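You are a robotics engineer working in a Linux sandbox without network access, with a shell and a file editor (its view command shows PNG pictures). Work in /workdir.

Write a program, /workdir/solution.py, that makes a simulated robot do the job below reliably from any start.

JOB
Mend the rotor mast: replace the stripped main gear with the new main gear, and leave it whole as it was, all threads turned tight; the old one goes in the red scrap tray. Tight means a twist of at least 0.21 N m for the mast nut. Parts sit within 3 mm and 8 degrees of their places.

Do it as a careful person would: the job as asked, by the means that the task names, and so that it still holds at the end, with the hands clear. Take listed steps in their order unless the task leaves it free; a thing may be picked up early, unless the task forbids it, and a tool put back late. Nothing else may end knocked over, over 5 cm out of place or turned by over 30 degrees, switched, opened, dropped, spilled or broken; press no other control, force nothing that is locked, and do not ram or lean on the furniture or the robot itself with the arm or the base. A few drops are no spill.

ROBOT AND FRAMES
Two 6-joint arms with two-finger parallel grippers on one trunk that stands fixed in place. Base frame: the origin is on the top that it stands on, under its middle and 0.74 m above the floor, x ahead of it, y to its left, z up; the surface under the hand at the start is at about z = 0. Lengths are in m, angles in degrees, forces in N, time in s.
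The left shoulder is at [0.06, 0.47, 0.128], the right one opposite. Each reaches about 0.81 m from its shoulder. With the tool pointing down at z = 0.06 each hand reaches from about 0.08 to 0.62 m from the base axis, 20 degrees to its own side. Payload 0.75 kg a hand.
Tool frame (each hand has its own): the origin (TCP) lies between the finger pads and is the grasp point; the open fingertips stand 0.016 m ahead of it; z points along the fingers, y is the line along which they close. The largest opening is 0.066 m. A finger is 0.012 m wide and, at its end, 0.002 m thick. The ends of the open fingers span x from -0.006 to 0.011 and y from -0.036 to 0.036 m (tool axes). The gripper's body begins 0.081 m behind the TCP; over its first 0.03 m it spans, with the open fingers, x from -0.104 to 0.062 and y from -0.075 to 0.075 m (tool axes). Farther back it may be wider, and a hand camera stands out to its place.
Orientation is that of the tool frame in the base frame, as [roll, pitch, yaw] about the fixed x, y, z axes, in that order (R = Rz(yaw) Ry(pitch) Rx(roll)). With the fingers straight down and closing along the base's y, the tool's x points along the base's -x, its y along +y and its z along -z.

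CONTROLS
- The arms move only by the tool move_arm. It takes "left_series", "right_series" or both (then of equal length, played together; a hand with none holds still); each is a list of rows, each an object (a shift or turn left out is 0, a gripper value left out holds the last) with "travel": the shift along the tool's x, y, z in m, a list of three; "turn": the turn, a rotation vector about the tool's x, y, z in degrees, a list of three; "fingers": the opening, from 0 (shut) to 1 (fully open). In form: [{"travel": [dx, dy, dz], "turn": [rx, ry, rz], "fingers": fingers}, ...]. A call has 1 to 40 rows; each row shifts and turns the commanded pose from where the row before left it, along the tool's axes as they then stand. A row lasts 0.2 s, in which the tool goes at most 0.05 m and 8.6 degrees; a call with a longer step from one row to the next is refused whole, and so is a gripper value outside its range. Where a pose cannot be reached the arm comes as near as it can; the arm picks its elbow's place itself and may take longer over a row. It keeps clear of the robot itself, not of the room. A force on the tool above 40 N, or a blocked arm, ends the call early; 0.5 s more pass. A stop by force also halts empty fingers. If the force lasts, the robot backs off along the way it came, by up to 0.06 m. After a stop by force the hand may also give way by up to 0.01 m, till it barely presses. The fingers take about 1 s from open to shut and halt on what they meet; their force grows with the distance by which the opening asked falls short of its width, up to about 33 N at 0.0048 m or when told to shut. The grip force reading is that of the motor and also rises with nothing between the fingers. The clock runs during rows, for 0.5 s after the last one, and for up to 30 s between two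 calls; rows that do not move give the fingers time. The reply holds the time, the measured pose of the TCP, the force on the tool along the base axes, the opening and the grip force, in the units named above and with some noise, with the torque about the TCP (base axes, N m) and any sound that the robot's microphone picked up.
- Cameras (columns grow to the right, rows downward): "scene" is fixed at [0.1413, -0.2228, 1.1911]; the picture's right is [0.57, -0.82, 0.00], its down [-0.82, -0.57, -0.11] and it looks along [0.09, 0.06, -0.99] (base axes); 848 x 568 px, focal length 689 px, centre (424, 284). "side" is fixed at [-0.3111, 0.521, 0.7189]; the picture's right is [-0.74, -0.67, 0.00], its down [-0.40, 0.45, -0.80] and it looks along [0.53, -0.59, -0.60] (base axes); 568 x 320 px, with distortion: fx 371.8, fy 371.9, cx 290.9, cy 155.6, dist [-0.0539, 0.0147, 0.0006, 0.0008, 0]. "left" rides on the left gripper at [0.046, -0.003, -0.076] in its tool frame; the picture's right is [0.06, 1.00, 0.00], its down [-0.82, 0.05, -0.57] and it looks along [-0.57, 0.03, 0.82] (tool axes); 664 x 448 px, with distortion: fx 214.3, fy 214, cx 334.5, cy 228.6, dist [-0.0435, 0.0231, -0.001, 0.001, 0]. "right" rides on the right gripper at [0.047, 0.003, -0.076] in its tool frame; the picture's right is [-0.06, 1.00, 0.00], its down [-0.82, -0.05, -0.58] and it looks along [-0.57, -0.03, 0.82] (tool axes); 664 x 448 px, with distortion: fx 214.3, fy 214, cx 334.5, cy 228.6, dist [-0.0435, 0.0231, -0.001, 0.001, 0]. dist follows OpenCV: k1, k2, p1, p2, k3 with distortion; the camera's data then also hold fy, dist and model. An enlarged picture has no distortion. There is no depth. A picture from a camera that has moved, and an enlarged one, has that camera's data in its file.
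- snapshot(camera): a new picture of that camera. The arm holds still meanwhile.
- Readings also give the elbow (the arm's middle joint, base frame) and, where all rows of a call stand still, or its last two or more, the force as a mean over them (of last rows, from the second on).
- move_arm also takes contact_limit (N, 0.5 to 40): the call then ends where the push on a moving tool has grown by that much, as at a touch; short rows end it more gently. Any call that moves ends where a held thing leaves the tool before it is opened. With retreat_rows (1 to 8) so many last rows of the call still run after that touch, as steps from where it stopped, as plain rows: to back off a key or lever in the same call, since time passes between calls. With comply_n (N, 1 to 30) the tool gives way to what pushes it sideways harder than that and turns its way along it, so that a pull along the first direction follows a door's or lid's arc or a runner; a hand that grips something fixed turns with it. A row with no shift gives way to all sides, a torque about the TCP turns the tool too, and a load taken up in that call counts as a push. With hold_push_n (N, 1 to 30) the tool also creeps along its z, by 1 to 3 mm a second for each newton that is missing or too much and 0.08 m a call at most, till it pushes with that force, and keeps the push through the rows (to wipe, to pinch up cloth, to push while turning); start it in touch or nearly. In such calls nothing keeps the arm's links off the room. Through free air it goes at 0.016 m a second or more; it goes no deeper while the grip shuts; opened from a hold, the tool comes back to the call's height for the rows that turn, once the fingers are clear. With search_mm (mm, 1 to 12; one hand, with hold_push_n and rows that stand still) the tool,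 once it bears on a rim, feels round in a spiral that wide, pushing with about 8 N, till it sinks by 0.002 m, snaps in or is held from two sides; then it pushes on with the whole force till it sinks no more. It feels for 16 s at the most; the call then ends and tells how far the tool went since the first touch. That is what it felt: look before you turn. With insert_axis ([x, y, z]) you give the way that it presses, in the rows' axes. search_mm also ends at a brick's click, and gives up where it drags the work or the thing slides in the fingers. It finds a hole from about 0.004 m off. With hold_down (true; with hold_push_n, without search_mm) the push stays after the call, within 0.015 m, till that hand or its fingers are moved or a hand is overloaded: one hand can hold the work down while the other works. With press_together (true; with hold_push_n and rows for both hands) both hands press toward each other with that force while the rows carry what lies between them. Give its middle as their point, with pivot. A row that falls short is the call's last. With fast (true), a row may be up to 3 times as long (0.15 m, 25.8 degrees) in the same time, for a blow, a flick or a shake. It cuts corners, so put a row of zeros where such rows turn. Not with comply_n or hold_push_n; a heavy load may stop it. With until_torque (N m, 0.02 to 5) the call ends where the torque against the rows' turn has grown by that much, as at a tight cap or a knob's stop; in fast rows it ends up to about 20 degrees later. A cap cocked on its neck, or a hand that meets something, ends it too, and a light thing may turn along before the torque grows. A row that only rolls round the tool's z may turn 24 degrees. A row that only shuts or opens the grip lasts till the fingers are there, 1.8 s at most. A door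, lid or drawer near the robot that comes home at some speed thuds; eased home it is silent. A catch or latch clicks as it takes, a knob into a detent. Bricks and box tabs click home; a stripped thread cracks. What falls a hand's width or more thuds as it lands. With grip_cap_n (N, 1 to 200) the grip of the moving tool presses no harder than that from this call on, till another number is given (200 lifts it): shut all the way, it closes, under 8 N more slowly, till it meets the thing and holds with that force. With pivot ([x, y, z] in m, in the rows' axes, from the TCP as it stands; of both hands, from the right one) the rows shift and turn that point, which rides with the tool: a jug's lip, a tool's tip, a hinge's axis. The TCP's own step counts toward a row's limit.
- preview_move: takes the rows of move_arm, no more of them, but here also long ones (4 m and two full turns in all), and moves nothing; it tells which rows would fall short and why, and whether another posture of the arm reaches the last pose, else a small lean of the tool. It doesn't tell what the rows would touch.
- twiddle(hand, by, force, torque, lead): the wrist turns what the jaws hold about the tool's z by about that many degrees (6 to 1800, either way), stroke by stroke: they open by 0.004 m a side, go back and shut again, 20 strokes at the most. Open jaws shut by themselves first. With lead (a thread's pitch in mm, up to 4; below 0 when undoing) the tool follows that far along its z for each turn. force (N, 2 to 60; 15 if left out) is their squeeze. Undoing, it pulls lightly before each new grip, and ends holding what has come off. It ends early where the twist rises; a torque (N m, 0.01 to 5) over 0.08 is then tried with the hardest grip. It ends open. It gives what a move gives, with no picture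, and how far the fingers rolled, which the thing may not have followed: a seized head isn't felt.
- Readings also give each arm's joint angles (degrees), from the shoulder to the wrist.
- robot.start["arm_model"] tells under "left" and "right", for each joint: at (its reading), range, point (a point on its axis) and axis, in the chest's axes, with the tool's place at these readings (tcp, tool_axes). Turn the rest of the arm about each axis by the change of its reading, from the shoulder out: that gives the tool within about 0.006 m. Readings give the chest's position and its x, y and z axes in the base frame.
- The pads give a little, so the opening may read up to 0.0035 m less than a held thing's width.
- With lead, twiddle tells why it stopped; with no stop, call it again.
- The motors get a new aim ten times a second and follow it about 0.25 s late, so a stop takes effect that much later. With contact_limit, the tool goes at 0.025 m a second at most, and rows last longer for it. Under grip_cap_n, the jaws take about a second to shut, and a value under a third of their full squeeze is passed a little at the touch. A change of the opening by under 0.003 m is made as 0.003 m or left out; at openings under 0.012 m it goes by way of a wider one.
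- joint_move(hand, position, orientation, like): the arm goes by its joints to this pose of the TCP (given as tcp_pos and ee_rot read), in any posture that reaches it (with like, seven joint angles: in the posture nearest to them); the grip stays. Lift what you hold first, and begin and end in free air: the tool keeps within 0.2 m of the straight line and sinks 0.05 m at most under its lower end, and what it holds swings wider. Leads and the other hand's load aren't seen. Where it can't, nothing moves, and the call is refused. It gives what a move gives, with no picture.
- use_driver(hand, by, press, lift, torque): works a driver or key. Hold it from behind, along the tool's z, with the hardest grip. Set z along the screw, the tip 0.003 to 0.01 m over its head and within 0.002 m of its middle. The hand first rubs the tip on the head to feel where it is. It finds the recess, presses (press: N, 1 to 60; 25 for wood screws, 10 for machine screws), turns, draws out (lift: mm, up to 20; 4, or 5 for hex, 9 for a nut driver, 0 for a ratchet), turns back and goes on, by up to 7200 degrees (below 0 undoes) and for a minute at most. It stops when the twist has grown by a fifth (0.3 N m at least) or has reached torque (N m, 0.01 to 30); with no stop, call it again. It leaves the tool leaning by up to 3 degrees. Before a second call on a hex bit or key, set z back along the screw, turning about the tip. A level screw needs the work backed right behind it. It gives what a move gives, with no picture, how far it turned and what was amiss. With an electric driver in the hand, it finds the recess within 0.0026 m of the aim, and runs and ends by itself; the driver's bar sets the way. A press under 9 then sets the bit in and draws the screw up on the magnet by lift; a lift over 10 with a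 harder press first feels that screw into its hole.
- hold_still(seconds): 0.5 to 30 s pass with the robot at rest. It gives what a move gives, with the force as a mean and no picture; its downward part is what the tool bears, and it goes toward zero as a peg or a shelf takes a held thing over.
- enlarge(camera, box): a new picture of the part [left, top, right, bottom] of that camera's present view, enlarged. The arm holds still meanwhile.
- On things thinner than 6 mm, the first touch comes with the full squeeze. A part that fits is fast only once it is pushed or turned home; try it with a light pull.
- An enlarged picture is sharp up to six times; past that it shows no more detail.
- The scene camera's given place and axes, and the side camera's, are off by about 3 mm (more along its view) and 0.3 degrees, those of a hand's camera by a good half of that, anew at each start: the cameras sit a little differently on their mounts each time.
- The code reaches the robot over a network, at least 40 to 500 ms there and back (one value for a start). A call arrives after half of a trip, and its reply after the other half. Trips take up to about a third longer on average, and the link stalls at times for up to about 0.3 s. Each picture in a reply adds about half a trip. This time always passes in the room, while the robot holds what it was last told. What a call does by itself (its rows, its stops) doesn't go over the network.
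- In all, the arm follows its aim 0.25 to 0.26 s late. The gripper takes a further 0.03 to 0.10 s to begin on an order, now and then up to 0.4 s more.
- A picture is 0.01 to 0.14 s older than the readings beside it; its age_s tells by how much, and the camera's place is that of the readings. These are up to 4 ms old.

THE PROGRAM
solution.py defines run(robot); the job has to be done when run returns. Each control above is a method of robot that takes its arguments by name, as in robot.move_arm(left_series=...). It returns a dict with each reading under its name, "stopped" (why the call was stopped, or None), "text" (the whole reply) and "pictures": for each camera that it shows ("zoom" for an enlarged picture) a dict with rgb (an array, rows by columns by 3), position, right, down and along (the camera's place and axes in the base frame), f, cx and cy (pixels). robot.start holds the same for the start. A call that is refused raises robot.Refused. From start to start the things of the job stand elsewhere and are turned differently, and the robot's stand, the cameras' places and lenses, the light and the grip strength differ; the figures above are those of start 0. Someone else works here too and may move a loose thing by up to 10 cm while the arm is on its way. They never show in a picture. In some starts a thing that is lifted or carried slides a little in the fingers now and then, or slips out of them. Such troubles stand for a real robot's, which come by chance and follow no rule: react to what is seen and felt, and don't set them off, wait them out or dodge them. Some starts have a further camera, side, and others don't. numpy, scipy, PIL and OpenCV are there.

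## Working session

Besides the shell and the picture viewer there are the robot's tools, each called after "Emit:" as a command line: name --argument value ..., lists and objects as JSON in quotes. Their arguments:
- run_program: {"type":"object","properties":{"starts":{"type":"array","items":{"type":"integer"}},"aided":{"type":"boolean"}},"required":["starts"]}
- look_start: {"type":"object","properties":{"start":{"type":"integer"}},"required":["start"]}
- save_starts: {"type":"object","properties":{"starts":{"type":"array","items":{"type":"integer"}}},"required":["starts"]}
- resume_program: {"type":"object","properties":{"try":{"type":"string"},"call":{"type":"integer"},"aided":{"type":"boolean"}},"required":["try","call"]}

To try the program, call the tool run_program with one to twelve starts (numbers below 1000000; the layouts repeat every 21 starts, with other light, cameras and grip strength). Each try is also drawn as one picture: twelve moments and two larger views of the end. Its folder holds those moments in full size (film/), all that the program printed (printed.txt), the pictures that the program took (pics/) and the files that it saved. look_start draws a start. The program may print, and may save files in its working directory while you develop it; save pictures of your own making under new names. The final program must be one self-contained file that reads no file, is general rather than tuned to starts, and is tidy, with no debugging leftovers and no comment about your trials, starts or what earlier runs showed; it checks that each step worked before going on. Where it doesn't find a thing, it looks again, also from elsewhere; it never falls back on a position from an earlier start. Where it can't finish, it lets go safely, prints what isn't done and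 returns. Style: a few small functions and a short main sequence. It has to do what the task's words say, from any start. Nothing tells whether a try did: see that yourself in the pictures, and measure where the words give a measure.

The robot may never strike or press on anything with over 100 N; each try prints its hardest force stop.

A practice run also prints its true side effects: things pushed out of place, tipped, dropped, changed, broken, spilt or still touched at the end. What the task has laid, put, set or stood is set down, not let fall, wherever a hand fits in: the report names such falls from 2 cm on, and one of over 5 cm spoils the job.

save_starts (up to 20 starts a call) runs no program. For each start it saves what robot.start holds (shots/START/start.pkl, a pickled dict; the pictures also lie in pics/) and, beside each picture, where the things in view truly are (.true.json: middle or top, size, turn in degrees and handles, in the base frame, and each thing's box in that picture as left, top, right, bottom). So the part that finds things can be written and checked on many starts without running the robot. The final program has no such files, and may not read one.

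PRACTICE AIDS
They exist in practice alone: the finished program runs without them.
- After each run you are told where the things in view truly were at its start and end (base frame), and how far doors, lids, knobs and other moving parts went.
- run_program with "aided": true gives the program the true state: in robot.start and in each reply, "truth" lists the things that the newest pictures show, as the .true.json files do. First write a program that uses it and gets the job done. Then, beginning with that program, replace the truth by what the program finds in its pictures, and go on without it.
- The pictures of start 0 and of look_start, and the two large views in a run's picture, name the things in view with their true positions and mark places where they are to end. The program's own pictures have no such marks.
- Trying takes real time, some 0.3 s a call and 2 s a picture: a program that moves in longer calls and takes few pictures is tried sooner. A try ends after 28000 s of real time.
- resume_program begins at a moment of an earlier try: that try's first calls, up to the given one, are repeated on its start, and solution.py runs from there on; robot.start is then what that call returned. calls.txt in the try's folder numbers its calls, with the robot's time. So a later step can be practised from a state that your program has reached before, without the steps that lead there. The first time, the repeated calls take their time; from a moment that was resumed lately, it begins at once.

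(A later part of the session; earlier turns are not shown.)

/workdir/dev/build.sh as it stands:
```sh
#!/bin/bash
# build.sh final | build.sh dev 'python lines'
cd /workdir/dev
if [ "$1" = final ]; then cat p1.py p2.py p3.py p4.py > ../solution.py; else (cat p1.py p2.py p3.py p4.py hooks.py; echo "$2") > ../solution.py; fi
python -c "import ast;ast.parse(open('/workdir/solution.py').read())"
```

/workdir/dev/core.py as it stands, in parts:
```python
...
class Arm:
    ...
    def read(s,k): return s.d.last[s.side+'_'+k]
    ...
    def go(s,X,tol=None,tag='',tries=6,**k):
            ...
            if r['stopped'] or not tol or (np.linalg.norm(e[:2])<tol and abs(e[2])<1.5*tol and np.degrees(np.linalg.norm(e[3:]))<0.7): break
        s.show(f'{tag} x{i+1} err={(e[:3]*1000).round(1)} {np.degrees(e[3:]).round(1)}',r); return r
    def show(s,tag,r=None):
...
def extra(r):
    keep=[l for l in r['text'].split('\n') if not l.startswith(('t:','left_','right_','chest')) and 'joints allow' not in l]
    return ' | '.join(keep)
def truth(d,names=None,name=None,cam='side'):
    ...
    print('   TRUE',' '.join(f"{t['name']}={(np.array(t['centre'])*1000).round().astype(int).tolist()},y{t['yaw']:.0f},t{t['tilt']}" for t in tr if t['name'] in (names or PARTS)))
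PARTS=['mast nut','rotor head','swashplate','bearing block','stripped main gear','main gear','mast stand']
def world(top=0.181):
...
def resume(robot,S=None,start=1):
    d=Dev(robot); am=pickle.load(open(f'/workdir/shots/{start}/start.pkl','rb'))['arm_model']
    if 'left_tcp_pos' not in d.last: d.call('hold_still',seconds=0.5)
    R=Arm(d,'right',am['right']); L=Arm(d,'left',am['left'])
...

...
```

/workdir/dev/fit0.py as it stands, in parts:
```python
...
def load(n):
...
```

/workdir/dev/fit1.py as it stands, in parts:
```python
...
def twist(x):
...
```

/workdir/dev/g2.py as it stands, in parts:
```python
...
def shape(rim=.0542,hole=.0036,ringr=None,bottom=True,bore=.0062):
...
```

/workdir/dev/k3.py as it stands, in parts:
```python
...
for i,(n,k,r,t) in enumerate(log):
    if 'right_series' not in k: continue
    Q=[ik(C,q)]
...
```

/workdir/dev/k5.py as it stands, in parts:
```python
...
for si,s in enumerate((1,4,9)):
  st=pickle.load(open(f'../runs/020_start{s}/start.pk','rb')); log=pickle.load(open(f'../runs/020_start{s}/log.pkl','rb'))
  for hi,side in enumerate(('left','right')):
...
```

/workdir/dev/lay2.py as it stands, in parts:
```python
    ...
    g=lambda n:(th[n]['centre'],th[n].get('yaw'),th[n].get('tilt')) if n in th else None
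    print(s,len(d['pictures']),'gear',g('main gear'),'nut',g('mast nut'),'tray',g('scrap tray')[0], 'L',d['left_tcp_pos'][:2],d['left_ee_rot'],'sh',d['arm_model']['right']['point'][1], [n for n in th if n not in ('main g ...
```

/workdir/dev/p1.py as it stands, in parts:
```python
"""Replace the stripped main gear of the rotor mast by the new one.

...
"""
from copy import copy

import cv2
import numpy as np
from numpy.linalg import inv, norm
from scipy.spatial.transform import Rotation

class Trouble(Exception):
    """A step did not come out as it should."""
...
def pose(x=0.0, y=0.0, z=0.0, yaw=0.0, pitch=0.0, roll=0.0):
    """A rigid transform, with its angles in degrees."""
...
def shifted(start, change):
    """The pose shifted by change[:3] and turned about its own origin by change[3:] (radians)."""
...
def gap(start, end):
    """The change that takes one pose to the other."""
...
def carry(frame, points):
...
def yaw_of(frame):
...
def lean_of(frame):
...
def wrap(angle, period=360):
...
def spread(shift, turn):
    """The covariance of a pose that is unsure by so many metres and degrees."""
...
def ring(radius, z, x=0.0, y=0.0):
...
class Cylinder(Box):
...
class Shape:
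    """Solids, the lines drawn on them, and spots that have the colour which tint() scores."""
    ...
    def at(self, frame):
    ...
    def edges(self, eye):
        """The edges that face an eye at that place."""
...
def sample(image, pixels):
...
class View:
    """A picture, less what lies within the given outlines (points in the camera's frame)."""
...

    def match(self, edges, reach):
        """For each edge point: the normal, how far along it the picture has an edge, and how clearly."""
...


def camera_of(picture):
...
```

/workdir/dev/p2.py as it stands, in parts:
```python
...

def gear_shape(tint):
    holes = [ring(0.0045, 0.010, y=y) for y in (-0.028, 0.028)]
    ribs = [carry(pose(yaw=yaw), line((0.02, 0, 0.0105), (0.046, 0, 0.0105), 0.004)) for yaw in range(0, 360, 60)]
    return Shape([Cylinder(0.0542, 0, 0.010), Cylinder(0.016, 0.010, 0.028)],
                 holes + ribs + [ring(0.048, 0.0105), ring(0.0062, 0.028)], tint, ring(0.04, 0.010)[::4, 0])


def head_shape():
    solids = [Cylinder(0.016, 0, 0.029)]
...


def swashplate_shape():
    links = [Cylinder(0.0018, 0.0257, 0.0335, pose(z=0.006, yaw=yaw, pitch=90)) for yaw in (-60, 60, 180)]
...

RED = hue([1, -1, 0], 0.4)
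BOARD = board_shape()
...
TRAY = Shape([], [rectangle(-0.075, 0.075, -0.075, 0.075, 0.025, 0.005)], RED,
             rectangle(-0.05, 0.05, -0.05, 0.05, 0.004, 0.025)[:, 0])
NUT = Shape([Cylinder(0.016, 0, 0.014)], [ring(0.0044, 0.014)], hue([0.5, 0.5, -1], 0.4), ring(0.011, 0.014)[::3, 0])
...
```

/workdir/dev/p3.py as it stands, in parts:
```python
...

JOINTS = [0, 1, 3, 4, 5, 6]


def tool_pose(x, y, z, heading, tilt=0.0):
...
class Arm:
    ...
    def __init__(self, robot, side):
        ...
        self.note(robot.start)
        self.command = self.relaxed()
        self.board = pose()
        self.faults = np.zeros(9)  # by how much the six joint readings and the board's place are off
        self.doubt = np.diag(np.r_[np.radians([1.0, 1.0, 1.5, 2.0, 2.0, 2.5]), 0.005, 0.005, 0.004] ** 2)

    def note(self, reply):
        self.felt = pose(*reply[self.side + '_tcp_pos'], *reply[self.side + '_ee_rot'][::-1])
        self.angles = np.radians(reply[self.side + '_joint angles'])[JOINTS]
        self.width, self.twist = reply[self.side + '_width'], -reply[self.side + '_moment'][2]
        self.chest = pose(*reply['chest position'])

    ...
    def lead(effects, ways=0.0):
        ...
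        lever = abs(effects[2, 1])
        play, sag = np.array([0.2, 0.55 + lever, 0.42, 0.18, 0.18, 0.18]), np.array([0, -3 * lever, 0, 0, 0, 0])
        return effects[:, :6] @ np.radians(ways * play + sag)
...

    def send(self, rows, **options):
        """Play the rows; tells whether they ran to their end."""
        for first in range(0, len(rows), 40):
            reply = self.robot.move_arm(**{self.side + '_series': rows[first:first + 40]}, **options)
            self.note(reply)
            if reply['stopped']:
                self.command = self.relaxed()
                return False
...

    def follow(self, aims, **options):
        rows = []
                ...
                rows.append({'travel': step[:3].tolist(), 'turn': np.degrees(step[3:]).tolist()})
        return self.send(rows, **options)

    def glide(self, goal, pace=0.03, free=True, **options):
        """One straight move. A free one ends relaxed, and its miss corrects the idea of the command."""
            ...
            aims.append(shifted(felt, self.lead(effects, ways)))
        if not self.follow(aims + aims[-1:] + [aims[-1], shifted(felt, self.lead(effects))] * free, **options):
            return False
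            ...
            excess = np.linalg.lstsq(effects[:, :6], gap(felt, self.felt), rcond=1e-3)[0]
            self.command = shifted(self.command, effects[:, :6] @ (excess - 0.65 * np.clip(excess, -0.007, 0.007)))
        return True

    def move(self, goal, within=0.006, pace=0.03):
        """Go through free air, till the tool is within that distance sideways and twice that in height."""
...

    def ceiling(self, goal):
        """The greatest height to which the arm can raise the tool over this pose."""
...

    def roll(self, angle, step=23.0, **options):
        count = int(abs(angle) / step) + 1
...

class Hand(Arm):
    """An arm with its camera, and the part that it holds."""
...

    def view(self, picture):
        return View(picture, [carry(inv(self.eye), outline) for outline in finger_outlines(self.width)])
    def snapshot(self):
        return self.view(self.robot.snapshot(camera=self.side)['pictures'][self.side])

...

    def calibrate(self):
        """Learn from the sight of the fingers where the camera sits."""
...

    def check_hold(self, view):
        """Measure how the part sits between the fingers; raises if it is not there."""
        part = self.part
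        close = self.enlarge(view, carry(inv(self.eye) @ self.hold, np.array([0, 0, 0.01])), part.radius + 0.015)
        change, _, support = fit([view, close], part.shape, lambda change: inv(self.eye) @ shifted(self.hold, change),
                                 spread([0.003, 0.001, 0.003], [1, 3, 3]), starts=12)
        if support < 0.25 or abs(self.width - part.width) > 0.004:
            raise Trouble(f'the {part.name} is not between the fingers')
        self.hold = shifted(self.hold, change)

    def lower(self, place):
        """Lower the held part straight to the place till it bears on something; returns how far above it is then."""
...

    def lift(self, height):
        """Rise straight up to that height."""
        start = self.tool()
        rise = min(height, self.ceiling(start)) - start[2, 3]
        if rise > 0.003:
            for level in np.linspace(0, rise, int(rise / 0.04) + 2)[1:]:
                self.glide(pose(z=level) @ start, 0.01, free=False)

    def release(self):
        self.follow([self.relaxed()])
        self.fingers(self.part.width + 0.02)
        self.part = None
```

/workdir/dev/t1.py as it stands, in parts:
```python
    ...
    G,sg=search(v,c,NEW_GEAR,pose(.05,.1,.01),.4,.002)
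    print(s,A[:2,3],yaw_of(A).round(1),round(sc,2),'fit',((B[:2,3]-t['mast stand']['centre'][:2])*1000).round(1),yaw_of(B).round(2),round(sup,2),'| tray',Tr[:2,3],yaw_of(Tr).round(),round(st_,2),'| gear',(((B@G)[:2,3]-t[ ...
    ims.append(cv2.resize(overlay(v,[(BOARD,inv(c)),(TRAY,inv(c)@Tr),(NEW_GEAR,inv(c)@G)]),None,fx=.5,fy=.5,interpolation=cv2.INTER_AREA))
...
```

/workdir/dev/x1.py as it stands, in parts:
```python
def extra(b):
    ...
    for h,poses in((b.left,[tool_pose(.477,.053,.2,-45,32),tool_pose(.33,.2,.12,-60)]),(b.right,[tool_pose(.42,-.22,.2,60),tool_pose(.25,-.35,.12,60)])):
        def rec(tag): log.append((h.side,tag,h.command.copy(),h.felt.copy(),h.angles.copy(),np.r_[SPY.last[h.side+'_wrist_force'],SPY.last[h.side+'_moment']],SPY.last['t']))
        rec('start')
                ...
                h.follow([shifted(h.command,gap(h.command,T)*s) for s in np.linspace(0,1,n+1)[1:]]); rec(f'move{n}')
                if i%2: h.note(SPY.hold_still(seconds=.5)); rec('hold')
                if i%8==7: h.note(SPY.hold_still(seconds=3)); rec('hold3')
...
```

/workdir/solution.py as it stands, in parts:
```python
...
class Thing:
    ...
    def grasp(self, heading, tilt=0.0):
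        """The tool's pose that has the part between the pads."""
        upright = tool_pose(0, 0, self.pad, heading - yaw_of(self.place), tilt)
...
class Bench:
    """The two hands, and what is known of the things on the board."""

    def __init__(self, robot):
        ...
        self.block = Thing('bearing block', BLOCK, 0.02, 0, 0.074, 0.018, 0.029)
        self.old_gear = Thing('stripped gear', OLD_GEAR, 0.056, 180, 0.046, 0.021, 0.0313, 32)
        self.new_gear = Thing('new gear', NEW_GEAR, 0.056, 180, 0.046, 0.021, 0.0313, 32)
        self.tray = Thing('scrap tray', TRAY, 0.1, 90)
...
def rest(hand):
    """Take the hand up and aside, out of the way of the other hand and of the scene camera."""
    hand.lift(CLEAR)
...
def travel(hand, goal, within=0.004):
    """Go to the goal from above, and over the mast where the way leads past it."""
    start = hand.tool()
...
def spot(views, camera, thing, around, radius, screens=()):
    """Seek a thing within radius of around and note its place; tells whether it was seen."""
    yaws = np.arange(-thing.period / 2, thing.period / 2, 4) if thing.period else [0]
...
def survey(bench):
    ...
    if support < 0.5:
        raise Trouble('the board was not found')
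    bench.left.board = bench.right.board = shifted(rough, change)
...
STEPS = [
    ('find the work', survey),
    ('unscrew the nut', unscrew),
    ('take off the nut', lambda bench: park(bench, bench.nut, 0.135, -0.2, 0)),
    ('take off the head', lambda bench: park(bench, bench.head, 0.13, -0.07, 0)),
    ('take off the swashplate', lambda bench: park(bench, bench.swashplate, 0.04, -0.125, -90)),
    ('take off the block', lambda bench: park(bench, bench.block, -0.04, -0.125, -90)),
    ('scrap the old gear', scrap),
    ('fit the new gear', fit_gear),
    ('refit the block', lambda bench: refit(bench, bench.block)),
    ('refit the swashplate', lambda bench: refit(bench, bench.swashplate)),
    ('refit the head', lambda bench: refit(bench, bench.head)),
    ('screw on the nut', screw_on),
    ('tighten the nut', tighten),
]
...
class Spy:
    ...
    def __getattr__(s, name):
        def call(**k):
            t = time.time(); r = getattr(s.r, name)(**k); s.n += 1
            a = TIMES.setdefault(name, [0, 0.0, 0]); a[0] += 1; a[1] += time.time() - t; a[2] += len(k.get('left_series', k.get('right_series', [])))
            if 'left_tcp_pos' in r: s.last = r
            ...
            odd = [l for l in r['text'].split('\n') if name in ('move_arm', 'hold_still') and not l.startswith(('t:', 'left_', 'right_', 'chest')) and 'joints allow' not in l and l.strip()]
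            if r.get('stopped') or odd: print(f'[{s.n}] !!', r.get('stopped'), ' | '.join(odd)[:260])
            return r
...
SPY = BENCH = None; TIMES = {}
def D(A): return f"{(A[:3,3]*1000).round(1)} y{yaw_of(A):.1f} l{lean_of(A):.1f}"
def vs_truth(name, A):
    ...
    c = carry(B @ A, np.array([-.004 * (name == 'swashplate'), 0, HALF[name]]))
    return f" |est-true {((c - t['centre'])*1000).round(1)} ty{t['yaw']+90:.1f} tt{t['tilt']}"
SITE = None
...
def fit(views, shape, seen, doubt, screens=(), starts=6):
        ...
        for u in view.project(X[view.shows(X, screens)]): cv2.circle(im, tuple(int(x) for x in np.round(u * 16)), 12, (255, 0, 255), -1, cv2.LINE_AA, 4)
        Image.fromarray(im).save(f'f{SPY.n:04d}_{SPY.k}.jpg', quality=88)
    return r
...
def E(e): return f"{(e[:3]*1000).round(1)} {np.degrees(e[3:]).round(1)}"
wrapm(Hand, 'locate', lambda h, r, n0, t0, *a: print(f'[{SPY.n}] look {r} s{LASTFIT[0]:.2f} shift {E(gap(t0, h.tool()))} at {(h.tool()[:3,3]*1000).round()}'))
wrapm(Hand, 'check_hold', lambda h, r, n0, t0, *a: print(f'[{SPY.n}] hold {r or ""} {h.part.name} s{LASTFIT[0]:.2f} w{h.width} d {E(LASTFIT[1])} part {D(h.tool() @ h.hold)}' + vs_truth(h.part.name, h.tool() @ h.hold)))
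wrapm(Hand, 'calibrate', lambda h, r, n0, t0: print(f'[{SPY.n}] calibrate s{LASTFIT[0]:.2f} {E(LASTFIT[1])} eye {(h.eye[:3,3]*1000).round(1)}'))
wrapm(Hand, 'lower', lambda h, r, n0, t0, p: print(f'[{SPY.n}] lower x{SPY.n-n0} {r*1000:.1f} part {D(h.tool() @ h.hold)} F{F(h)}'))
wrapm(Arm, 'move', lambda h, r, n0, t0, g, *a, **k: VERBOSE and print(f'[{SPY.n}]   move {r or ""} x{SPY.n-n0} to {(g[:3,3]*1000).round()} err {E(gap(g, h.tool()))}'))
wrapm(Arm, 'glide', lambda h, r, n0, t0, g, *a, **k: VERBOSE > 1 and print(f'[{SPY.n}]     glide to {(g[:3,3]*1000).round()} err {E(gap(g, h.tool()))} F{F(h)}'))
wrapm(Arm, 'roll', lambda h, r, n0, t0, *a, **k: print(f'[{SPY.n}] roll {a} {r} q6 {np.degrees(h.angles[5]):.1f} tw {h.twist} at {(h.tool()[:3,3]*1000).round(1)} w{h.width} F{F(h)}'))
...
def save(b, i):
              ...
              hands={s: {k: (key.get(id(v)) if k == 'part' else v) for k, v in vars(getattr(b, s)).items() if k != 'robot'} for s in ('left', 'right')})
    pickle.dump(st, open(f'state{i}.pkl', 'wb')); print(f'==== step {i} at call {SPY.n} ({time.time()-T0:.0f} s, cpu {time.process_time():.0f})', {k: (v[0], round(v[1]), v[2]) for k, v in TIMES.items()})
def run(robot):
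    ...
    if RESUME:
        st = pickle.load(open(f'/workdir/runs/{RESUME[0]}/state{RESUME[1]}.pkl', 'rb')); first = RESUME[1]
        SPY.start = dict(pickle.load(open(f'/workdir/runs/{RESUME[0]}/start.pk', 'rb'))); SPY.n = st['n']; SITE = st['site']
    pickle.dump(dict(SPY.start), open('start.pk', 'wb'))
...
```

```bash
cd /workdir/dev; mkdir -p old; cp p1.py p2.py p3.py p4.py hooks.py old/; python - <<'E'
s=open('p1.py').read()
s=s.replace("from copy import copy\n","from copy import copy\nfrom itertools import product\n")
s=s.replace("from scipy.spatial.transform","from scipy.spatial import ConvexHull\nfrom scipy.spatial.transform")
s=s.replace('''    def match(self, edges, reach):''','''    def colour(self, shape, frame):
        """How well the picture has the colour of the shape, which is at that pose in the camera's frame."""
        spots = carry(frame, shape.spots)
        tints = shape.tint(sample(self.image, self.project(spots[None]))[0])[self.shows(spots)]
        return tints.sum() / max(len(tints), 1)

    def match(self, edges, reach):''')
open('p1.py','w').write(s)

s=open('p2.py').read()
a=s.index("def gear_shape"); b=s.index("def head_shape")
s=s[:a]+'''def gear_shape(tint):
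    marks = [ring(0.0035, 0.010, y=y) for y in (-0.028, 0.028)] + [ring(0.048, 0.0105)[::2], ring(0.006, 0.028)]
    return Shape([Cylinder(0.0546, 0, 0.010), Cylinder(0.016, 0.010, 0.028)], marks, tint, ring(0.04, 0.010)[::4, 0])


'''+s[b:]
s=s.replace('''RED = hue(''','''def hand_points(width):
    """Points on the fingers and the palm, in the tool's frame."""
    fingers = [(x, side * (width / 2 + thickness), z) for x, side, (z, thickness)
               in product((-0.006, 0.012), (-1, 1), [(0.016, 0), (0.016, 0.003), (-0.014, 0.013), (-0.04, 0.035)])]
    return np.array(fingers + list(product(np.linspace(-0.104, 0.062, 15), np.linspace(-0.075, 0.075, 15), [-0.081])))


RED = hue(''')
open('p2.py','w').write(s)

s=open('p3.py').read()
s=s.replace("        self.command = self.relaxed()\n        self.board","        self.command = self.felt\n        self.board")
s=s.replace("                self.command = self.relaxed()\n","                self.command = self.felt\n")
s=s.replace("np.array([0, -3 * lever, 0, 0, 0, 0])","np.array([0, 0.75 - 3.2 * lever, 0, 0, 0, 0])")
s=s.replace("        self.width, self.twist = reply[self.side + '_width'], -reply[self.side + '_moment'][2]\n",
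"        self.width, self.twist = reply[self.side + '_width'], -self.felt[:3, 2] @ reply[self.side + '_moment']\n")
s=s.replace("JOINTS = [0, 1, 3, 4, 5, 6]\n","JOINTS = [0, 1, 3, 4, 5, 6]\nFIRST_DOUBT = np.diag(np.r_[np.radians([1.0, 1.0, 1.5, 2.0, 2.0, 2.5]), 0.005, 0.005, 0.004] ** 2)\n")
s=s.replace("        self.doubt = np.diag(np.r_[np.radians([1.0, 1.0, 1.5, 2.0, 2.0, 2.5]), 0.005, 0.005, 0.004] ** 2)\n","        self.doubt = FIRST_DOUBT\n")
s=s.replace("effects[:, :6] @ (excess - 0.65 * np.clip(excess, -0.007, 0.007)))","effects[:, :6] @ np.clip(0.35 * excess, -0.005, 0.005))")
s=s.replace("def glide(self, goal, pace=0.03, free=True, **options):","def glide(self, goal, pace=0.03, free=True):")
s=s.replace(" * free, **options):"," * free):")
s=s.replace("def follow(self, aims, **options):","def follow(self, aims):").replace("return self.send(rows, **options)","return self.send(rows)")
a=s.index("    def move("); b=s.index("    def ceiling(")
s=s[:a]+'''    def move(self, goal, within, pace=0.03):
        """Go through free air, till the tool is within that distance sideways and twice that in height."""
        for attempt in range(5):
            arrived = self.glide(goal, pace)
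            miss = gap(goal, self.tool())
            if not arrived or attempt > 0 and norm(miss[:3]) > within + 0.007:
                raise Trouble(f'the {self.side} arm does not get to its goal')
            if max(norm(miss[:2]), abs(miss[2]) / 2, norm(miss[3:]) * 0.06) < within:
                return

'''+s[b:]
a=s.index("    def roll("); b=s.index("class Hand(")
s=s[:a]+'''    def lift(self, height):
        """Rise straight up to that height."""
        start = self.tool()
        rise = min(height, self.ceiling(start)) - start[2, 3]
        if rise > 0.003:
            for level in np.linspace(0, rise, int(rise / 0.06) + 2)[1:]:
                if not self.glide(pose(z=level) @ start, 0.01, free=False):
                    raise Trouble(f'the {self.side} hand is caught')

    def roll(self, angle, step=23.0, **options):
        """Turn the wrist alone; a positive angle drives a nut down."""
        count = int(abs(angle) / step) + 1
        self.command = self.command @ pose(yaw=angle)
        return self.send([{'turn': [0, 0, angle / count]}] * count, **options)

    def wrist(self):
        return np.degrees(self.angles[5])

    def fingers(self, width):
        self.send([{'fingers': min(width / 0.066, 1.0)}])


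'''+s[b:]
s=s.replace('''    def view(self, picture):''','''    def send(self, rows, **options):
        finished = super().send(rows, **options)
        if self.part and abs(self.width - self.part.width) > 0.005:
            raise Trouble(f'the {self.release().name} is not between the fingers')
        return finished

    def view(self, picture):''')
a=s.index("    def check_hold("); b=s.index("    def lower(")
s=s[:a]+'''    def check_hold(self, view):
        """Measure how the part sits between the fingers; tells whether it was seen."""
        part = self.part
        close = self.enlarge(view, carry(inv(self.eye) @ self.hold, np.array([0, 0, 0.01])), min(part.radius + 0.02, 0.07))
        change, _, support = fit([view, close], part.shape, lambda change: inv(self.eye) @ shifted(self.hold, change),
                                 spread([0.004, 0.001, 0.004], [1, 5, 5]), starts=24)
        if support > 0.35:
            self.hold = shifted(self.hold, change)
        return support > 0.35

'''+s[b:]
a=s.rindex("    def lift(")
s=s[:a]+'''    def release(self):
        """Open the fingers, and note where the part comes to lie."""
        part, self.part = self.part, None
        part.settle(self.tool() @ self.hold)
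        self.follow([self.relaxed()])
        self.fingers(part.width + 0.02)
        return part
'''
open('p3.py','w').write(s)
E
cat > p4.py <<'E'


# ---------------------------------------------------------------- the bench

BOARD_TOP = 0.010
TRAY_FLOOR = 0.014
MAST_TOP = 0.175
CLEAR = 0.225  # a tool at this height passes over the mast with any part
ROOM = 0.008  # the gap that the hand and its load keep from other things


def over_board(points):
    return (abs(points[..., :2] - [0.055, 0]) < [0.13, 0.36]).all()


class Thing:
    """period: the turn after which it looks the same; seat: the height of its place on the mast;
    pad: how high on it the fingers take it; width: what the grip then reads."""

    def __init__(self, name, shape, period, seat=None, pad=0.0, width=0.0):
        self.name, self.shape, self.period, self.seat, self.pad, self.width = name, shape, period, seat, pad, width
        self.points = shape.edges(np.array([0, 0, 1.0]))[:, 0]
        self.radius = norm(self.points[:, :2], axis=1).max()
        self.hull = ConvexHull(np.vstack([self.points, self.points * [1, 1, 0] - [0, 0, 0.2]])).equations
        self.place = None  # while it is held, or not yet found

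    def distance(self, points):
        return (carry(inv(self.place), points) @ self.hull[:, :3].T + self.hull[:, 3]).max(1).min()

    def on_mast(self):
        return self.seat is not None and self.place is not None and norm(self.place[:2, 3]) < 0.01

    def seated(self):
        return (self.on_mast() and abs(self.place[2, 3] - self.seat) < 0.003
                and (not self.period or abs(wrap(yaw_of(self.place), self.period)) < 4))

    def settle(self, frame):
        """Expect the thing straight below that pose."""
        x, y, z = frame[:3, 3]
        if np.hypot(x, y) < 0.01:
            self.place = pose(z=min(z, self.seat + 0.007 * (self.shape is NUT)), yaw=yaw_of(frame))
        else:
            self.place = pose(x, y, BOARD_TOP * over_board(frame[:3, 3]), yaw_of(frame))

    def grasp(self, heading, tilt=0.0):
        """The tool's pose that has the part between the pads."""
        upright = tool_pose(0, 0, self.pad, heading - yaw_of(self.place), tilt)
        return self.place @ upright @ pose(0 if self.shape is NUT else -0.003, 0, -0.010)


class Bench:
    """The two hands, and what is known of the things on the board."""

    def __init__(self, robot):
        self.robot, self.left, self.right = robot, Hand(robot, 'left'), Hand(robot, 'right')
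        self.nut = Thing('mast nut', NUT, 0, 0.167, 0.0095, 0.0304)
        self.head = Thing('rotor head', HEAD, 180, 0.138, 0.010, 0.0313)
        self.swashplate = Thing('swashplate', SWASHPLATE, 120, 0.102, 0.028, 0.0182)
        self.block = Thing('bearing block', BLOCK, 0, 0.074, 0.018, 0.029)
        self.old_gear = Thing('stripped gear', OLD_GEAR, 180, 0.046, 0.021, 0.0313)
        self.new_gear = Thing('new gear', NEW_GEAR, 180, 0.046, 0.021, 0.0313)
        self.tray = Thing('scrap tray', TRAY, 90)
        self.stand = Thing('stand', Shape(BOARD.solids) + STAND, 180)
        stack = [self.old_gear, self.block, self.swashplate, self.head, self.nut]
        self.things = stack + [self.new_gear, self.tray, self.stand]
        self.stand.place = pose()
        for part in stack:
            part.place = pose(z=part.seat)

    def landmarks(self, without=None):
        return sum((part.shape.at(pose(z=part.place[2, 3], yaw=yaw_of(part.place)))
                    for part in self.things if part.on_mast() and part is not without), BOARD + STAND)

    def room(self, points, without=None):
        """How far the points keep from all things, up to what is enough."""
        return min([ROOM] + [thing.distance(points) for thing in self.things
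                             if thing.place is not None and thing is not without])


# ---------------------------------------------------------------- getting about

def rest(hand):
    """Take the hand up and aside, out of the way of the other hand and of the scene camera."""
    hand.lift(CLEAR)
    side = 1 if hand.side == 'left' else -1
    hand.move(inv(hand.board) @ tool_pose(0.28, side * 0.45, 0.28, 0), 0.02)


def travel(hand, goal):
    """Go to the goal from above, and over the mast where the way leads past it."""
    start = hand.tool()
    way = np.linspace(start[:2, 3], goal[:2, 3], 20)
    if norm(way[-1] - way[0]) > 0.03 or np.degrees(norm(gap(start, goal)[3:])) > 20:
        height = max(goal[2, 3], CLEAR if norm(way, axis=1).min() < 0.19 else start[2, 3])
        hand.lift(height)
        rise = min(height, hand.ceiling(goal)) - goal[2, 3]
        if rise > 0.01:
            hand.move(pose(z=rise) @ goal, 0.01)
    hand.move(goal, 0.004)


def hover(hand, place, heading):
    """Go to where the hand's camera overlooks a place."""
    goal = tool_pose(*place[:2, 3], CLEAR if norm(place[:2, 3]) < 0.1 else 0.14, heading)
    travel(hand, pose(z=min(0, hand.ceiling(goal) - goal[2, 3])) @ goal)


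# ---------------------------------------------------------------- finding things

def spot(views, camera, thing, around, radius, screens=()):
    """Seek a thing within radius of around and note its place; tells whether it was seen."""
    yaws = np.arange(-thing.period / 2, thing.period / 2, 4) if thing.period else [0]
    turn, lean = 5 if thing.period else 0.01, 4 if thing.radius > 0.05 else 1
    rough = search(views[0], camera, thing.shape, around, radius, max(0.001, radius / 130), yaws)[0]
    doubt = spread(0.002, [lean, lean, turn])
    if norm(around[:2, 3]) < 0.01 and radius < 0.01:
        rough, doubt = pose(z=around[2, 3], yaw=yaw_of(rough)), spread([0.001, 0.001, 0.004], [0.3, 0.3, turn])
    change, _, support = fit(views, thing.shape, lambda change: inv(camera) @ shifted(rough, change), doubt, screens, 16)
    place = shifted(rough, change)
    if support < 0.4 or views[0].colour(thing.shape, inv(camera) @ place) < 0.4:
        return False
    thing.place = place
    return True


def sight(bench, hand, thing, radius):
    """Look for a thing near its last place, after getting the hand's bearings from the same picture."""
    views, landmarks = [hand.snapshot()], bench.landmarks(thing)
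    hand.locate(views, landmarks)
    camera = hand.camera()
    if thing.on_mast():
        radius = 0.006
    if thing.radius < 0.04 and radius < 0.02:
        views.append(hand.enlarge(views[0], carry(inv(camera) @ thing.place, np.array([0, 0, 0.01])), thing.radius + 0.025))
    around = pose(*thing.place[:3, 3], yaw_of(thing.place))
    return spot(views, camera, thing, around, radius, [(landmarks, inv(camera))] + hand.screens())


def overview(bench, things):
    """Seek loose things with the scene camera; tells whether all were seen."""
    picture = bench.robot.snapshot(camera='scene')['pictures']['scene']
    view, camera = View(picture), inv(bench.left.board) @ camera_of(picture)
    return all([spot([view], camera, thing, pose(0.05, 0, BOARD_TOP), 0.45) for thing in things])


def whereabouts(bench, hand, thing):
    """The places at which to look for a thing, the likeliest first."""
    yaw, side = 0, 1 if hand.side == 'left' else -1
    if thing.place is not None:
        yaw = yaw_of(thing.place)
        yield thing.place
    rest(hand)
    if overview(bench, [thing]):
        yield thing.place
    if thing.seat:
        yield pose(z=thing.seat, yaw=yaw)
    for y, x in product((0.13, 0.27, 0.0), (0.11, -0.05)):
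        if norm([x, y]) > 0.1:
            yield pose(x, side * y, BOARD_TOP, yaw)


def find(bench, hand, thing, heading):
    for place in whereabouts(bench, hand, thing):
        thing.place = place
        hover(hand, place, heading)
        if sight(bench, hand, thing, 0.12):
            return
    thing.place = None
    raise Trouble(f'the {thing.name} was not found')


def find_board(bench):
    for name in ('scene', 'right', 'left'):
        picture = bench.robot.snapshot(camera=name)['pictures'][name]
        view, camera = View(picture), camera_of(picture)
        rough = search(view, camera, BOARD, pose(0.35), 0.35, 0.005, range(-180, 180, 2))[0]
        change, _, support = fit([view], BOARD, lambda change: inv(camera) @ shifted(rough, change),
                                 spread([0.006, 0.006, 1e-4], [0.01, 0.01, 1]))
        if support > 0.5:
            return shifted(rough, change)
    raise Trouble('the board was not found')


def get_bearings(bench, hand, outlooks):
    """Learn how the hand's readings are off, from two good looks at the board."""
    looks = 0
    for outlook in outlooks * 2:
        travel(hand, tool_pose(*outlook))
        looks += hand.locate([hand.snapshot()], bench.landmarks())
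        if looks == 2:
            return
    raise Trouble(f'the {hand.side} camera does not make out the board')


# ---------------------------------------------------------------- handling parts

def pick(bench, hand, part, heading, tilt=0.0, turns=(0, 15, -15, 30, -30, 45, -45, 60, -60, 90, -90)):
    """Take up a part that has just been found, turning the hand from its heading where it needs the room."""
    points = hand_points(part.width + 0.02)
    if not part.on_mast():
        heading += max(turns, key=lambda turn: bench.room(carry(part.grasp(heading + turn, tilt), points), part))
    hand.fingers(part.width + 0.02)
    travel(hand, pose(z=0.03) @ part.grasp(heading, tilt))
    if not sight(bench, hand, part, 0.01):
        raise Trouble(f'the {part.name} is not where it was')
    grasp, height = part.grasp(heading, tilt), CLEAR if part.on_mast() else 0.09
    hand.move(pose(z=0.012) @ grasp, 0.002, 0.01)
    hand.move(grasp, 0.0012, 0.005)
    hand.part, hand.hold, part.place = part, inv(grasp) @ part.place, None
    hand.fingers(0)
    hand.lift(height)


def free_place(bench, hand, near):
    """The place on the board next to the given one where the held part and the opening hand have room."""
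    part, steps = hand.part, np.arange(-0.2, 0.201, 0.01)
    points = np.vstack([part.points, carry(inv(hand.hold), hand_points(part.width + 0.02))])
    for shift in sorted(product(steps, steps), key=norm):
        place = pose(*shift) @ near
        if (over_board(carry(place, part.points)) and hand.ceiling(place @ inv(hand.hold)) > 0.14
                and bench.room(carry(place, points)) == ROOM):
            return place
    raise Trouble(f'there is no room for the {part.name}')


def bring(bench, hand, place):
    """Carry the part to the place, and see there how it is held; tells whether that was seen."""
    travel(hand, place @ inv(hand.hold))
    view = hand.snapshot()
    hand.locate([view], bench.landmarks())
    return hand.check_hold(view)


def set_down(bench, hand, place):
    bring(bench, hand, pose(z=0.05) @ place)
    hand.move(pose(z=0.012) @ place @ inv(hand.hold), 0.003, 0.015)
    if hand.lower(place) > 0.008:
        raise Trouble(f'something is in the way of the {hand.part.name}')
    hand.release()
    hand.lift(0.1)


def thread_on(bench, hand, seat):
    """Slide the held part down the mast to its seat. Where it sticks, lift it off and aim anew."""
    for turn in (0, 0, 2.5, -2.5):
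        top = pose(z=MAST_TOP - seat[2, 3], yaw=turn) @ seat
        if bring(bench, hand, pose(z=0.025) @ top):
            hand.move(pose(z=0.006) @ top @ inv(hand.hold), 0.001, 0.01)
            if hand.lower(pose(yaw=turn) @ seat) < 0.004:
                return
            hand.lift(CLEAR)
    raise Trouble(f'the {hand.part.name} does not go down the mast')


def put_on(bench, hand):
    thread_on(bench, hand, pose(z=hand.part.seat))
    part = hand.release()
    hand.lift(hand.tool()[2, 3] + 0.03)
    if not (sight(bench, hand, part, 0.006) and part.seated()):
        raise Trouble(f'the {part.name} does not sit right')
    hand.lift(CLEAR)


def grip_nut(bench, wrist):
    """Measure the nut on the mast, and take it with the wrist wound to that angle."""
    hand, nut = bench.right, bench.nut
    hand.fingers(0.046)
    hand.roll(wrist - hand.wrist())
    if not sight(bench, hand, nut, 0.006):
        raise Trouble('the nut is not on the mast')
    hand.move(tool_pose(*nut.place[:2, 3], nut.place[2, 3] + 0.0195, yaw_of(hand.tool()) + 180), 0.001)
    hand.fingers(0)


def leave_nut(hand):
    hand.fingers(0.046)
    hand.follow([hand.relaxed()])
    hand.lift(CLEAR)
    hand.roll(-hand.wrist())


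def let_go(bench, hand):
    """Get clear of the work with an empty hand."""
    hand.doubt = hand.doubt + FIRST_DOUBT / 25
    hand.follow([hand.relaxed()])
    if not hand.part:
        hand.fingers(0.05)
    hand.lift(CLEAR if norm(hand.tool()[:2, 3]) < 0.1 else 0.1)
    if abs(hand.wrist()) > 120:
        hand.roll(-hand.wrist())
    if hand.part:
        side = 1 if hand.side == 'left' else -1
        set_down(bench, hand, free_place(bench, hand, pose(0.1, side * 0.15, BOARD_TOP, yaw_of(hand.tool() @ hand.hold))))


# ---------------------------------------------------------------- the job

GEAR_TILT = 32  # leaning so far, the palm passes the mast while the fingers hold a gear at its foot
TIGHT = 0.30  # N m over the twist of the running nut


def survey(bench):
    for hand in (bench.left, bench.right):
        rest(hand)
        hand.calibrate()
    bench.left.board = bench.right.board = find_board(bench)
    overview(bench, [bench.new_gear, bench.tray])
    get_bearings(bench, bench.right, [(0.05, -0.1, 0.25, 90), (0, -0.02, 0.24, 90), (-0.03, -0.05, 0.25, 45)])
    if bench.tray.place is None:
        find(bench, bench.right, bench.tray, 60)


def unscrew(bench):
    hand, nut, heights = bench.right, bench.nut, []
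    hover(hand, nut.place, 90)
    while len(heights) < 7 or heights[-2] < nut.seat + 0.0053:
        if len(heights) > 12:
            raise Trouble('the nut does not come loose')
        grip_nut(bench, 165)
        heights.append(nut.place[2, 3])
        hand.roll(-330)
    leave_nut(hand)


def take(bench, part):
    """Find one of the parts that sit above the gear, and take it with the right hand."""
    find(bench, bench.right, part, 90 + (0 if part.place is None else yaw_of(part.place)))
    if part is bench.head:
        pick(bench, bench.right, part, 90 + yaw_of(part.place), turns=(0, 15, -15))
    else:
        pick(bench, bench.right, part, 90 + yaw_of(part.place))


def take_off(bench, part, x, y, yaw):
    take(bench, part)
    set_down(bench, bench.right, free_place(bench, bench.right, pose(x, y, BOARD_TOP, yaw)))


def scrap(bench):
    hand, gear, tray = bench.right, bench.old_gear, bench.tray
    find(bench, hand, tray, 62)
    find(bench, hand, gear, 62)
    pick(bench, hand, gear, 62, GEAR_TILT * gear.on_mast())
    set_down(bench, hand, pose(*tray.place[:2, 3], TRAY_FLOOR, yaw_of(hand.tool() @ hand.hold)))
    gear.place[2, 3] = TRAY_FLOOR
    for thing in (tray, gear):
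        find(bench, hand, thing, 62)
    if abs((inv(tray.place) @ gear.place)[:2, 3]).max() > 0.02 or lean_of(gear.place) > 6:
        raise Trouble('the stripped gear does not lie in the tray')
    rest(hand)


def fit_gear(bench):
    hand, gear = bench.left, bench.new_gear
    get_bearings(bench, hand, [(0.05, 0.3, 0.22, -90), (0, 0.08, 0.23, -70), (0, 0.2, 0.23, -45)])
    find(bench, hand, gear, -69)
    if not gear.on_mast():
        gear.place = gear.place @ pose(yaw=wrap(yaw_of(gear.place), 180) - yaw_of(gear.place))
        pick(bench, hand, gear, -60 + yaw_of(gear.place) / 2)
        set_down(bench, hand, free_place(bench, hand, pose(0.07, 0.2, BOARD_TOP)))
        for z in (0.22, 0.14):
            travel(hand, tool_pose(0, 0, z, -69, GEAR_TILT))
            hand.locate([hand.snapshot()], bench.landmarks())
        find(bench, hand, gear, -69)
    if not gear.seated():
        pick(bench, hand, gear, -69 + wrap(yaw_of(gear.place), 180), GEAR_TILT, turns=[0])
        put_on(bench, hand)
    rest(hand)


def refit(bench, part):
    take(bench, part)
    put_on(bench, bench.right)


def start_nut(bench):
    hand = bench.right
    take(bench, bench.nut)
    travel(hand, tool_pose(0, 0, CLEAR, 90))
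    hand.roll(-165 - hand.wrist())
    thread_on(bench, hand, pose(z=MAST_TOP - 0.001, yaw=yaw_of(hand.tool() @ hand.hold)))
    hand.roll(330, 12, until_torque=0.15)
    hand.release()


def wring(hand, twist):
    """Turn the held nut on in small steps; tells whether it bore that twist."""
    for _ in range(int(min(80, 165 - hand.wrist()) / 4)):
        hand.roll(4)
        if hand.twist > twist:
            return True
    return False


def tighten(bench):
    hand, nut, running = bench.right, bench.nut, []
    if norm(hand.tool()[:2, 3]) > 0.01:
        hover(hand, nut.place, 90)
    for _ in range(14):
        grip_nut(bench, -165)
        hand.glide(pose(z=-0.002) @ hand.tool(), free=False)
        if hand.roll(330, 12, until_torque=0.1):
            running.append(hand.twist)
        elif wring(hand, np.median(running or 0.05) + TIGHT):
            break
    else:
        raise Trouble('the nut does not come tight')
    leave_nut(hand)
    for part in (nut, bench.head):
        if not (sight(bench, hand, part, 0.006) and part.seated()):
            raise Trouble(f'the {part.name} does not sit right')
    rest(hand)


STEPS = [
    ('find the work', survey),
    ('unscrew the nut', unscrew),
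    ('take off the nut', lambda bench: take_off(bench, bench.nut, 0.135, -0.2, 0)),
    ('take off the head', lambda bench: take_off(bench, bench.head, 0.13, -0.07, 0)),
    ('take off the swashplate', lambda bench: take_off(bench, bench.swashplate, 0.04, -0.125, -90)),
    ('take off the block', lambda bench: take_off(bench, bench.block, -0.04, -0.125, -90)),
    ('scrap the old gear', scrap),
    ('fit the new gear', fit_gear),
    ('refit the block', lambda bench: refit(bench, bench.block)),
    ('refit the swashplate', lambda bench: refit(bench, bench.swashplate)),
    ('refit the head', lambda bench: refit(bench, bench.head)),
    ('start the nut', start_nut),
    ('tighten the nut', tighten),
]


def succeeds(bench, action, *arguments):
    try:
        action(bench, *arguments)
    except (Trouble, bench.robot.Refused) as trouble:
        print(trouble)
        return False
    return True


def persist(bench, step):
    """Try a step a few times, getting clear of the work after each failure; tells whether it was done."""
    for _ in range(4):
        if succeeds(bench, step):
            return True
        for hand in (bench.left, bench.right):
            any(succeeds(bench, let_go, hand) for _ in range(3))
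    return False


def run(robot):
    bench = Bench(robot)
    for index, (_, step) in enumerate(STEPS):
        if not persist(bench, step):
            print('not done:', ', '.join(name for name, _ in STEPS[index:]))
            break
E
cat > hooks.py <<'E'


# ---- dev hooks
import pickle, os, time, traceback, builtins
np.set_printoptions(precision=4, suppress=True, linewidth=220)
NAMES = {'stripped gear': 'stripped main gear', 'new gear': 'main gear'}
HALF = {'mast nut': .007, 'rotor head': .0145, 'swashplate': .018, 'bearing block': .014, 'stripped gear': .014, 'new gear': .014, 'scrap tray': .0125}
LOG = open('log.txt', 'w', buffering=1); REC = open('rec.pk', 'wb')
def log(*a): builtins.print(*a, file=LOG)
def print(*a): builtins.print(f'[{SPY.n}]', *a); log(f'[{SPY.n}] PRINT', *a)
class Spy:
    def __init__(s, robot): s.r = robot; s.n = 0; s.truth = {}; s.start = robot.start; s.Refused = robot.Refused; s.last = robot.start if 'left_tcp_pos' in robot.start else None; s.k = 0
    def __getattr__(s, name):
        def call(**k):
            t = time.time(); r = getattr(s.r, name)(**k); s.n += 1
            a = TIMES.setdefault(name, [0, 0.0, 0]); a[0] += 1; a[1] += time.time() - t; a[2] += len(k.get('left_series', k.get('right_series', [])))
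            if 'left_tcp_pos' in r: s.last = r
            if r.get('truth') is not None:
                tr = r['truth']; tr = tr['things'] if isinstance(tr, dict) else tr
                held = [NAMES.get(h.part.name, h.part.name) for h in (BENCH.left, BENCH.right) if h.part]
                for t in tr:
                    o = s.truth.get(t['name'])
                    if o and 'centre' in t and t['name'] not in held and not o['held'] and norm(np.subtract(o['centre'], t['centre'])) > .004:
                        log(f"[{s.n}] MOVED {t['name']} {o['centre']} (call {o['n']}) -> {t['centre']} yaw {o.get('yaw')}->{t.get('yaw')} tilt {t.get('tilt')}")
                    s.truth[t['name']] = dict(t, n=s.n, held=t['name'] in held)
            odd = [l for l in r['text'].split('\n') if name in ('move_arm', 'hold_still') and not l.startswith(('t:', 'left_', 'right_', 'chest', 'stopped')) and 'joints allow' not in l and l.strip()]
            if r.get('stopped') or odd: log(f'[{s.n}] !!', str(r.get('stopped'))[:90], ' | '.join(odd)[:200], [(h.side, (h.tool()[:3, 3] * 1000).round(), r[h.side + '_tcp_pos'], r[h.side + '_width']) for h in (BENCH.left, BENCH.right) if h.side + '_series' in k])
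            return r
        return call
SPY = BENCH = None; TIMES = {}
def D(A): return 'None' if A is None else f"{(A[:3,3]*1000).round(1)} y{yaw_of(A):.1f} l{lean_of(A):.1f}"
def vs_truth(name, A):
    t = SPY.truth.get(NAMES.get(name, name))
    if not t or t['n'] < SPY.n - 2 or A is None: return ''
    B = pose(*SITE) if SITE else BENCH.right.board
    c = carry(B @ A, np.array([-.004 * (name == 'swashplate'), 0, HALF[name]]))
    return f" |est-true {((c - t['centre'])*1000).round(1)} ty{t['yaw']+90:.1f} tt{t['tilt']}"
def record(kind, views, **k):
    pics = [(dict(v.lens, rgb=cv2.imencode('.png', v.lens['rgb'])[1]), cv2.imencode('.png', v.clear.astype(np.uint8))[1]) for v in views]
    pickle.dump(dict(kind=kind, n=SPY.n, pics=pics, site=SITE, truth={a: b for a, b in SPY.truth.items() if b['n'] >= SPY.n - 2}, places={a: b.place for a, b in things(BENCH).items()}, **k), REC); REC.flush()
SITE = None
LASTFIT = []
_fit, _search, _colour = fit, search, View.colour
def fit(views, shape, seen, doubt, screens=(), starts=6):
    r = _fit(views, shape, seen, doubt, screens, starts); LASTFIT[:] = [r[2], r[0], -1]
    SPY.k += 1
    if PICS:
        from PIL import Image
        view, frame = views[-1], seen(r[0]); im = view.lens['rgb'].copy()
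        X = carry(frame, shape.edges(inv(frame)[:3, 3])[:, 0])
        for u in view.project(X[view.shows(X, screens)]): cv2.circle(im, tuple(int(x) for x in np.round(u * 16)), 12, (255, 0, 255), -1, cv2.LINE_AA, 4)
        Image.fromarray(im).save(f'f{SPY.n:04d}_{SPY.k}.jpg', quality=88)
    return r
def search(*a, **k):
    r = _search(*a, **k); search.score = r[1]; return r
def colour(*a):
    r = _colour(*a); LASTFIT[2] = r; return r
View.colour = colour
def wrapm(cls, name, after):
    f = getattr(cls, name)
    def g(self, *a, **k):
        n0 = SPY.n; t0 = self.tool()
        r = f(self, *a, **k)
        after(self, r, n0, t0, *a, **k); return r
    setattr(cls, name, g)
def F(h): return SPY.last[h.side + '_wrist_force'] if SPY.last else ''
def E(e): return f"{(e[:3]*1000).round(1)} {np.degrees(e[3:]).round(1)}"
wrapm(Hand, 'locate', lambda h, r, n0, t0, *a: log(f'[{SPY.n}] look {r} s{LASTFIT[0]:.2f} shift {E(gap(t0, h.tool()))} at {(h.tool()[:3,3]*1000).round()}'))
wrapm(Hand, 'check_hold', lambda h, r, n0, t0, *a: log(f'[{SPY.n}] hold {r} {h.part.name} s{LASTFIT[0]:.2f} w{h.width} d {E(LASTFIT[1])} part {D(h.tool() @ h.hold)}' + vs_truth(h.part.name, h.tool() @ h.hold)))
wrapm(Hand, 'calibrate', lambda h, r, n0, t0: log(f'[{SPY.n}] calibrate s{LASTFIT[0]:.2f} {E(LASTFIT[1])} eye {(h.eye[:3,3]*1000).round(1)}'))
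wrapm(Hand, 'lower', lambda h, r, n0, t0, p: log(f'[{SPY.n}] lower x{SPY.n-n0} {r*1000:.1f} part {D(h.tool() @ h.hold)} F{F(h)}'))
wrapm(Arm, 'move', lambda h, r, n0, t0, g, *a, **k: VERBOSE and log(f'[{SPY.n}]   move x{SPY.n-n0} to {(g[:3,3]*1000).round()} err {E(gap(g, h.tool()))}'))
wrapm(Arm, 'glide', lambda h, r, n0, t0, g, *a, **k: VERBOSE > 1 and log(f'[{SPY.n}]     glide to {(g[:3,3]*1000).round()} err {E(gap(g, h.tool()))} F{F(h)}'))
wrapm(Arm, 'roll', lambda h, r, n0, t0, *a, **k: log(f'[{SPY.n}] roll {a[0]:.0f} {r} q6 {h.wrist():.1f} tw {h.twist:.2f} at {(h.tool()[:3,3]*1000).round(1)} w{h.width} F{F(h)}'))
_spot = spot
def spot(views, camera, thing, around, radius, *a, **k):
    if RECORD: record('spot', views, camera=camera, thing=thing.name, around=around, radius=radius)
    r = _spot(views, camera, thing, around, radius, *a, **k)
    log(f'[{SPY.n}] spot {thing.name} {r} r{radius} c{search.score:.2f} s{LASTFIT[0]:.2f} t{LASTFIT[2]:.2f} {D(thing.place)}' + vs_truth(thing.name, thing.place)); return r
def things(b): return {k: v for k, v in vars(b).items() if isinstance(v, Thing)}
def save(b, i):
    key = {id(v): k for k, v in things(b).items()}
    st = dict(n=SPY.n, site=SITE, places={k: v.place for k, v in things(b).items()},
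              hands={s: {k: (key.get(id(v)) if k == 'part' else v) for k, v in vars(getattr(b, s)).items() if k != 'robot'} for s in ('left', 'right')})
    pickle.dump(st, open(f'state{i}.pkl', 'wb')); log(f'==== step {i} {STEPS[i][0] if i < len(STEPS) else ""} at call {SPY.n} ({time.time()-T0:.0f} s, cpu {time.process_time():.0f})')
def run(robot):
    global SPY, BENCH, SITE, T0
    T0 = time.time(); SPY = Spy(robot); first = 0
    if RESUME:
        st = pickle.load(open(f'/workdir/runs/{RESUME[0]}/state{RESUME[1]}.pkl', 'rb')); first = RESUME[1]
        SPY.start = dict(pickle.load(open(f'/workdir/runs/{RESUME[0]}/start.pk', 'rb'))); SPY.n = st['n']; SITE = st['site']
    pickle.dump(dict(SPY.start), open('start.pk', 'wb'))
    b = BENCH = Bench(SPY)
    if RESUME:
        for k, v in st['places'].items(): getattr(b, k).place = v
        for s, v in st['hands'].items():
            h = getattr(b, s); vars(h).update(v); h.part = h.part and getattr(b, h.part)
    elif 'truth' in robot.start:
        tr = robot.start['truth']; tr = tr['things'] if isinstance(tr, dict) else tr
        SITE = [t['centre'][:2] for t in tr if t['name'] == 'mast stand'][0]
    try:
        for i, (name, step) in enumerate(STEPS):
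            if first <= i < LAST:
                save(b, i)
                if not persist(b, step): print('NOT DONE', name); return
        save(b, min(LAST, len(STEPS)))
        extra(b)
    except Exception as e: traceback.print_exc(file=LOG); print('FAILED', repr(e))
def extra(b): pass
RESUME, LAST, VERBOSE, PICS, RECORD = None, 99, 1, True, True
E
./build.sh dev ''; df -h /workdir | tail -1; nproc; free -g | head -2
```

```text
/dev/vda        252G  2.4G   79G   3% /
2
               total        used        free      shared  buff/cache   available
Mem:               3           0           3           0           0           3
```

```bash
cd /workdir/dev; python - <<'E'
s=open('p4.py').read()
a=s.index("def hover("); b=s.index("# ---------------------------------------------------------------- finding")
s=s[:a]+'''def hover(hand, place, heading):
    """Go to where the hand's camera overlooks a place, leaning the hand if that is far off."""
    for tilt in (0, 16, 32):
        goal = tool_pose(*place[:2, 3], CLEAR if norm(place[:2, 3]) < 0.1 else 0.14, heading, tilt)
        if hand.ceiling(goal) > goal[2, 3]:
            break
    travel(hand, goal)


'''+s[b:]
s=s.replace("(0, 0.08, 0.23, -70)","(0, 0.12, 0.22, -70)")
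s=s.replace("""    if norm(hand.tool()[:2, 3]) > 0.01:
        hover(hand, nut.place, 90)
""","")
a=s.index("def take(bench"); b=s.index("def take_off(")
s=s[:a]+'''def take(bench, part):
    """Find one of the parts that sit above the gear, and take it with the right hand."""
    find(bench, bench.right, part, 60)
    turns = TURNS[:3] if part is bench.head else TURNS
    pick(bench, bench.right, part, 90 + np.clip(yaw_of(part.place), -90, 90), turns=turns)


'''+s[b:]
s=s.replace("turns=(0, 15, -15, 30, -30, 45, -45, 60, -60, 90, -90)","turns=TURNS")
s=s.replace("ROOM = 0.008","TURNS = 0, 15, -15, 30, -30, 45, -45, 60, -60, 90, -90\nROOM = 0.008")
open('p4.py','w').write(s)
s=open('p2.py').read()
s=s.replace("rectangle(-0.05, 0.05, -0.05, 0.05, 0.004, 0.025)","rectangle(-0.064, 0.064, -0.064, 0.064, 0.004, 0.025)")
open('p2.py','w').write(s)
E
./build.sh final; cd /workdir; python - <<'E'
import pickle,numpy as np,runpy,time
S=runpy.run_path('solution.py'); globals().update(S)
class R: start=pickle.load(open('runs/021_start1/start.pk','rb')); Refused=KeyError
b=Bench(R); h=b.right; h.board=b.left.board=pose(.27,-.08)
b.tray.place=pose(.015,-.25,.01)
print({t.name:round(t.radius,3) for t in b.things})
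for part,near in((b.nut,pose(.135,-.2,.01)),(b.head,pose(.13,-.07,.01)),(b.swashplate,pose(.04,-.125,.01,-90)),(b.block,pose(-.04,-.125,.01,-90))):
    g=part.grasp(90); h.part,h.hold,part.place=part,np.linalg.inv(g)@part.place,None
    t=time.time(); p=free_place(b,h,near); part.place=p; print(part.name,p[:3,3],time.time()-t,h.ceiling(p@np.linalg.inv(h.hold)))
for t in (0,16,32): print(b.left.ceiling(tool_pose(0,0,.2,-69,t)), b.left.ceiling(tool_pose(0,.12,.2,-70,t)))
E
cd dev; ./build.sh dev ''
```

```text
{'stripped gear': np.float64(0.055), 'bearing block': np.float64(0.015), 'swashplate': np.float64(0.033), 'rotor head': np.float64(0.077), 'mast nut': np.float64(0.016), 'new gear': np.float64(0.055), 'scrap tray': np.float64(0.104), 'stand': np.float64(0.08)}
mast nut [ 0.135 -0.2    0.01 ] 0.010275602340698242 0.378159810016231
rotor head [ 0.13 -0.07  0.01] 0.010031938552856445 0.29915305472792864
swashplate [ 0.04  -0.125  0.01 ] 0.009952068328857422 0.40073316407350834
bearing block [-0.04  -0.125  0.01 ] 0.007837533950805664 0.43548188872319105
0.03394710886527462 0.2870576664778388
0.20606457384976 0.3579855237120268
0.3115088955168958 0.4257424895556037
```

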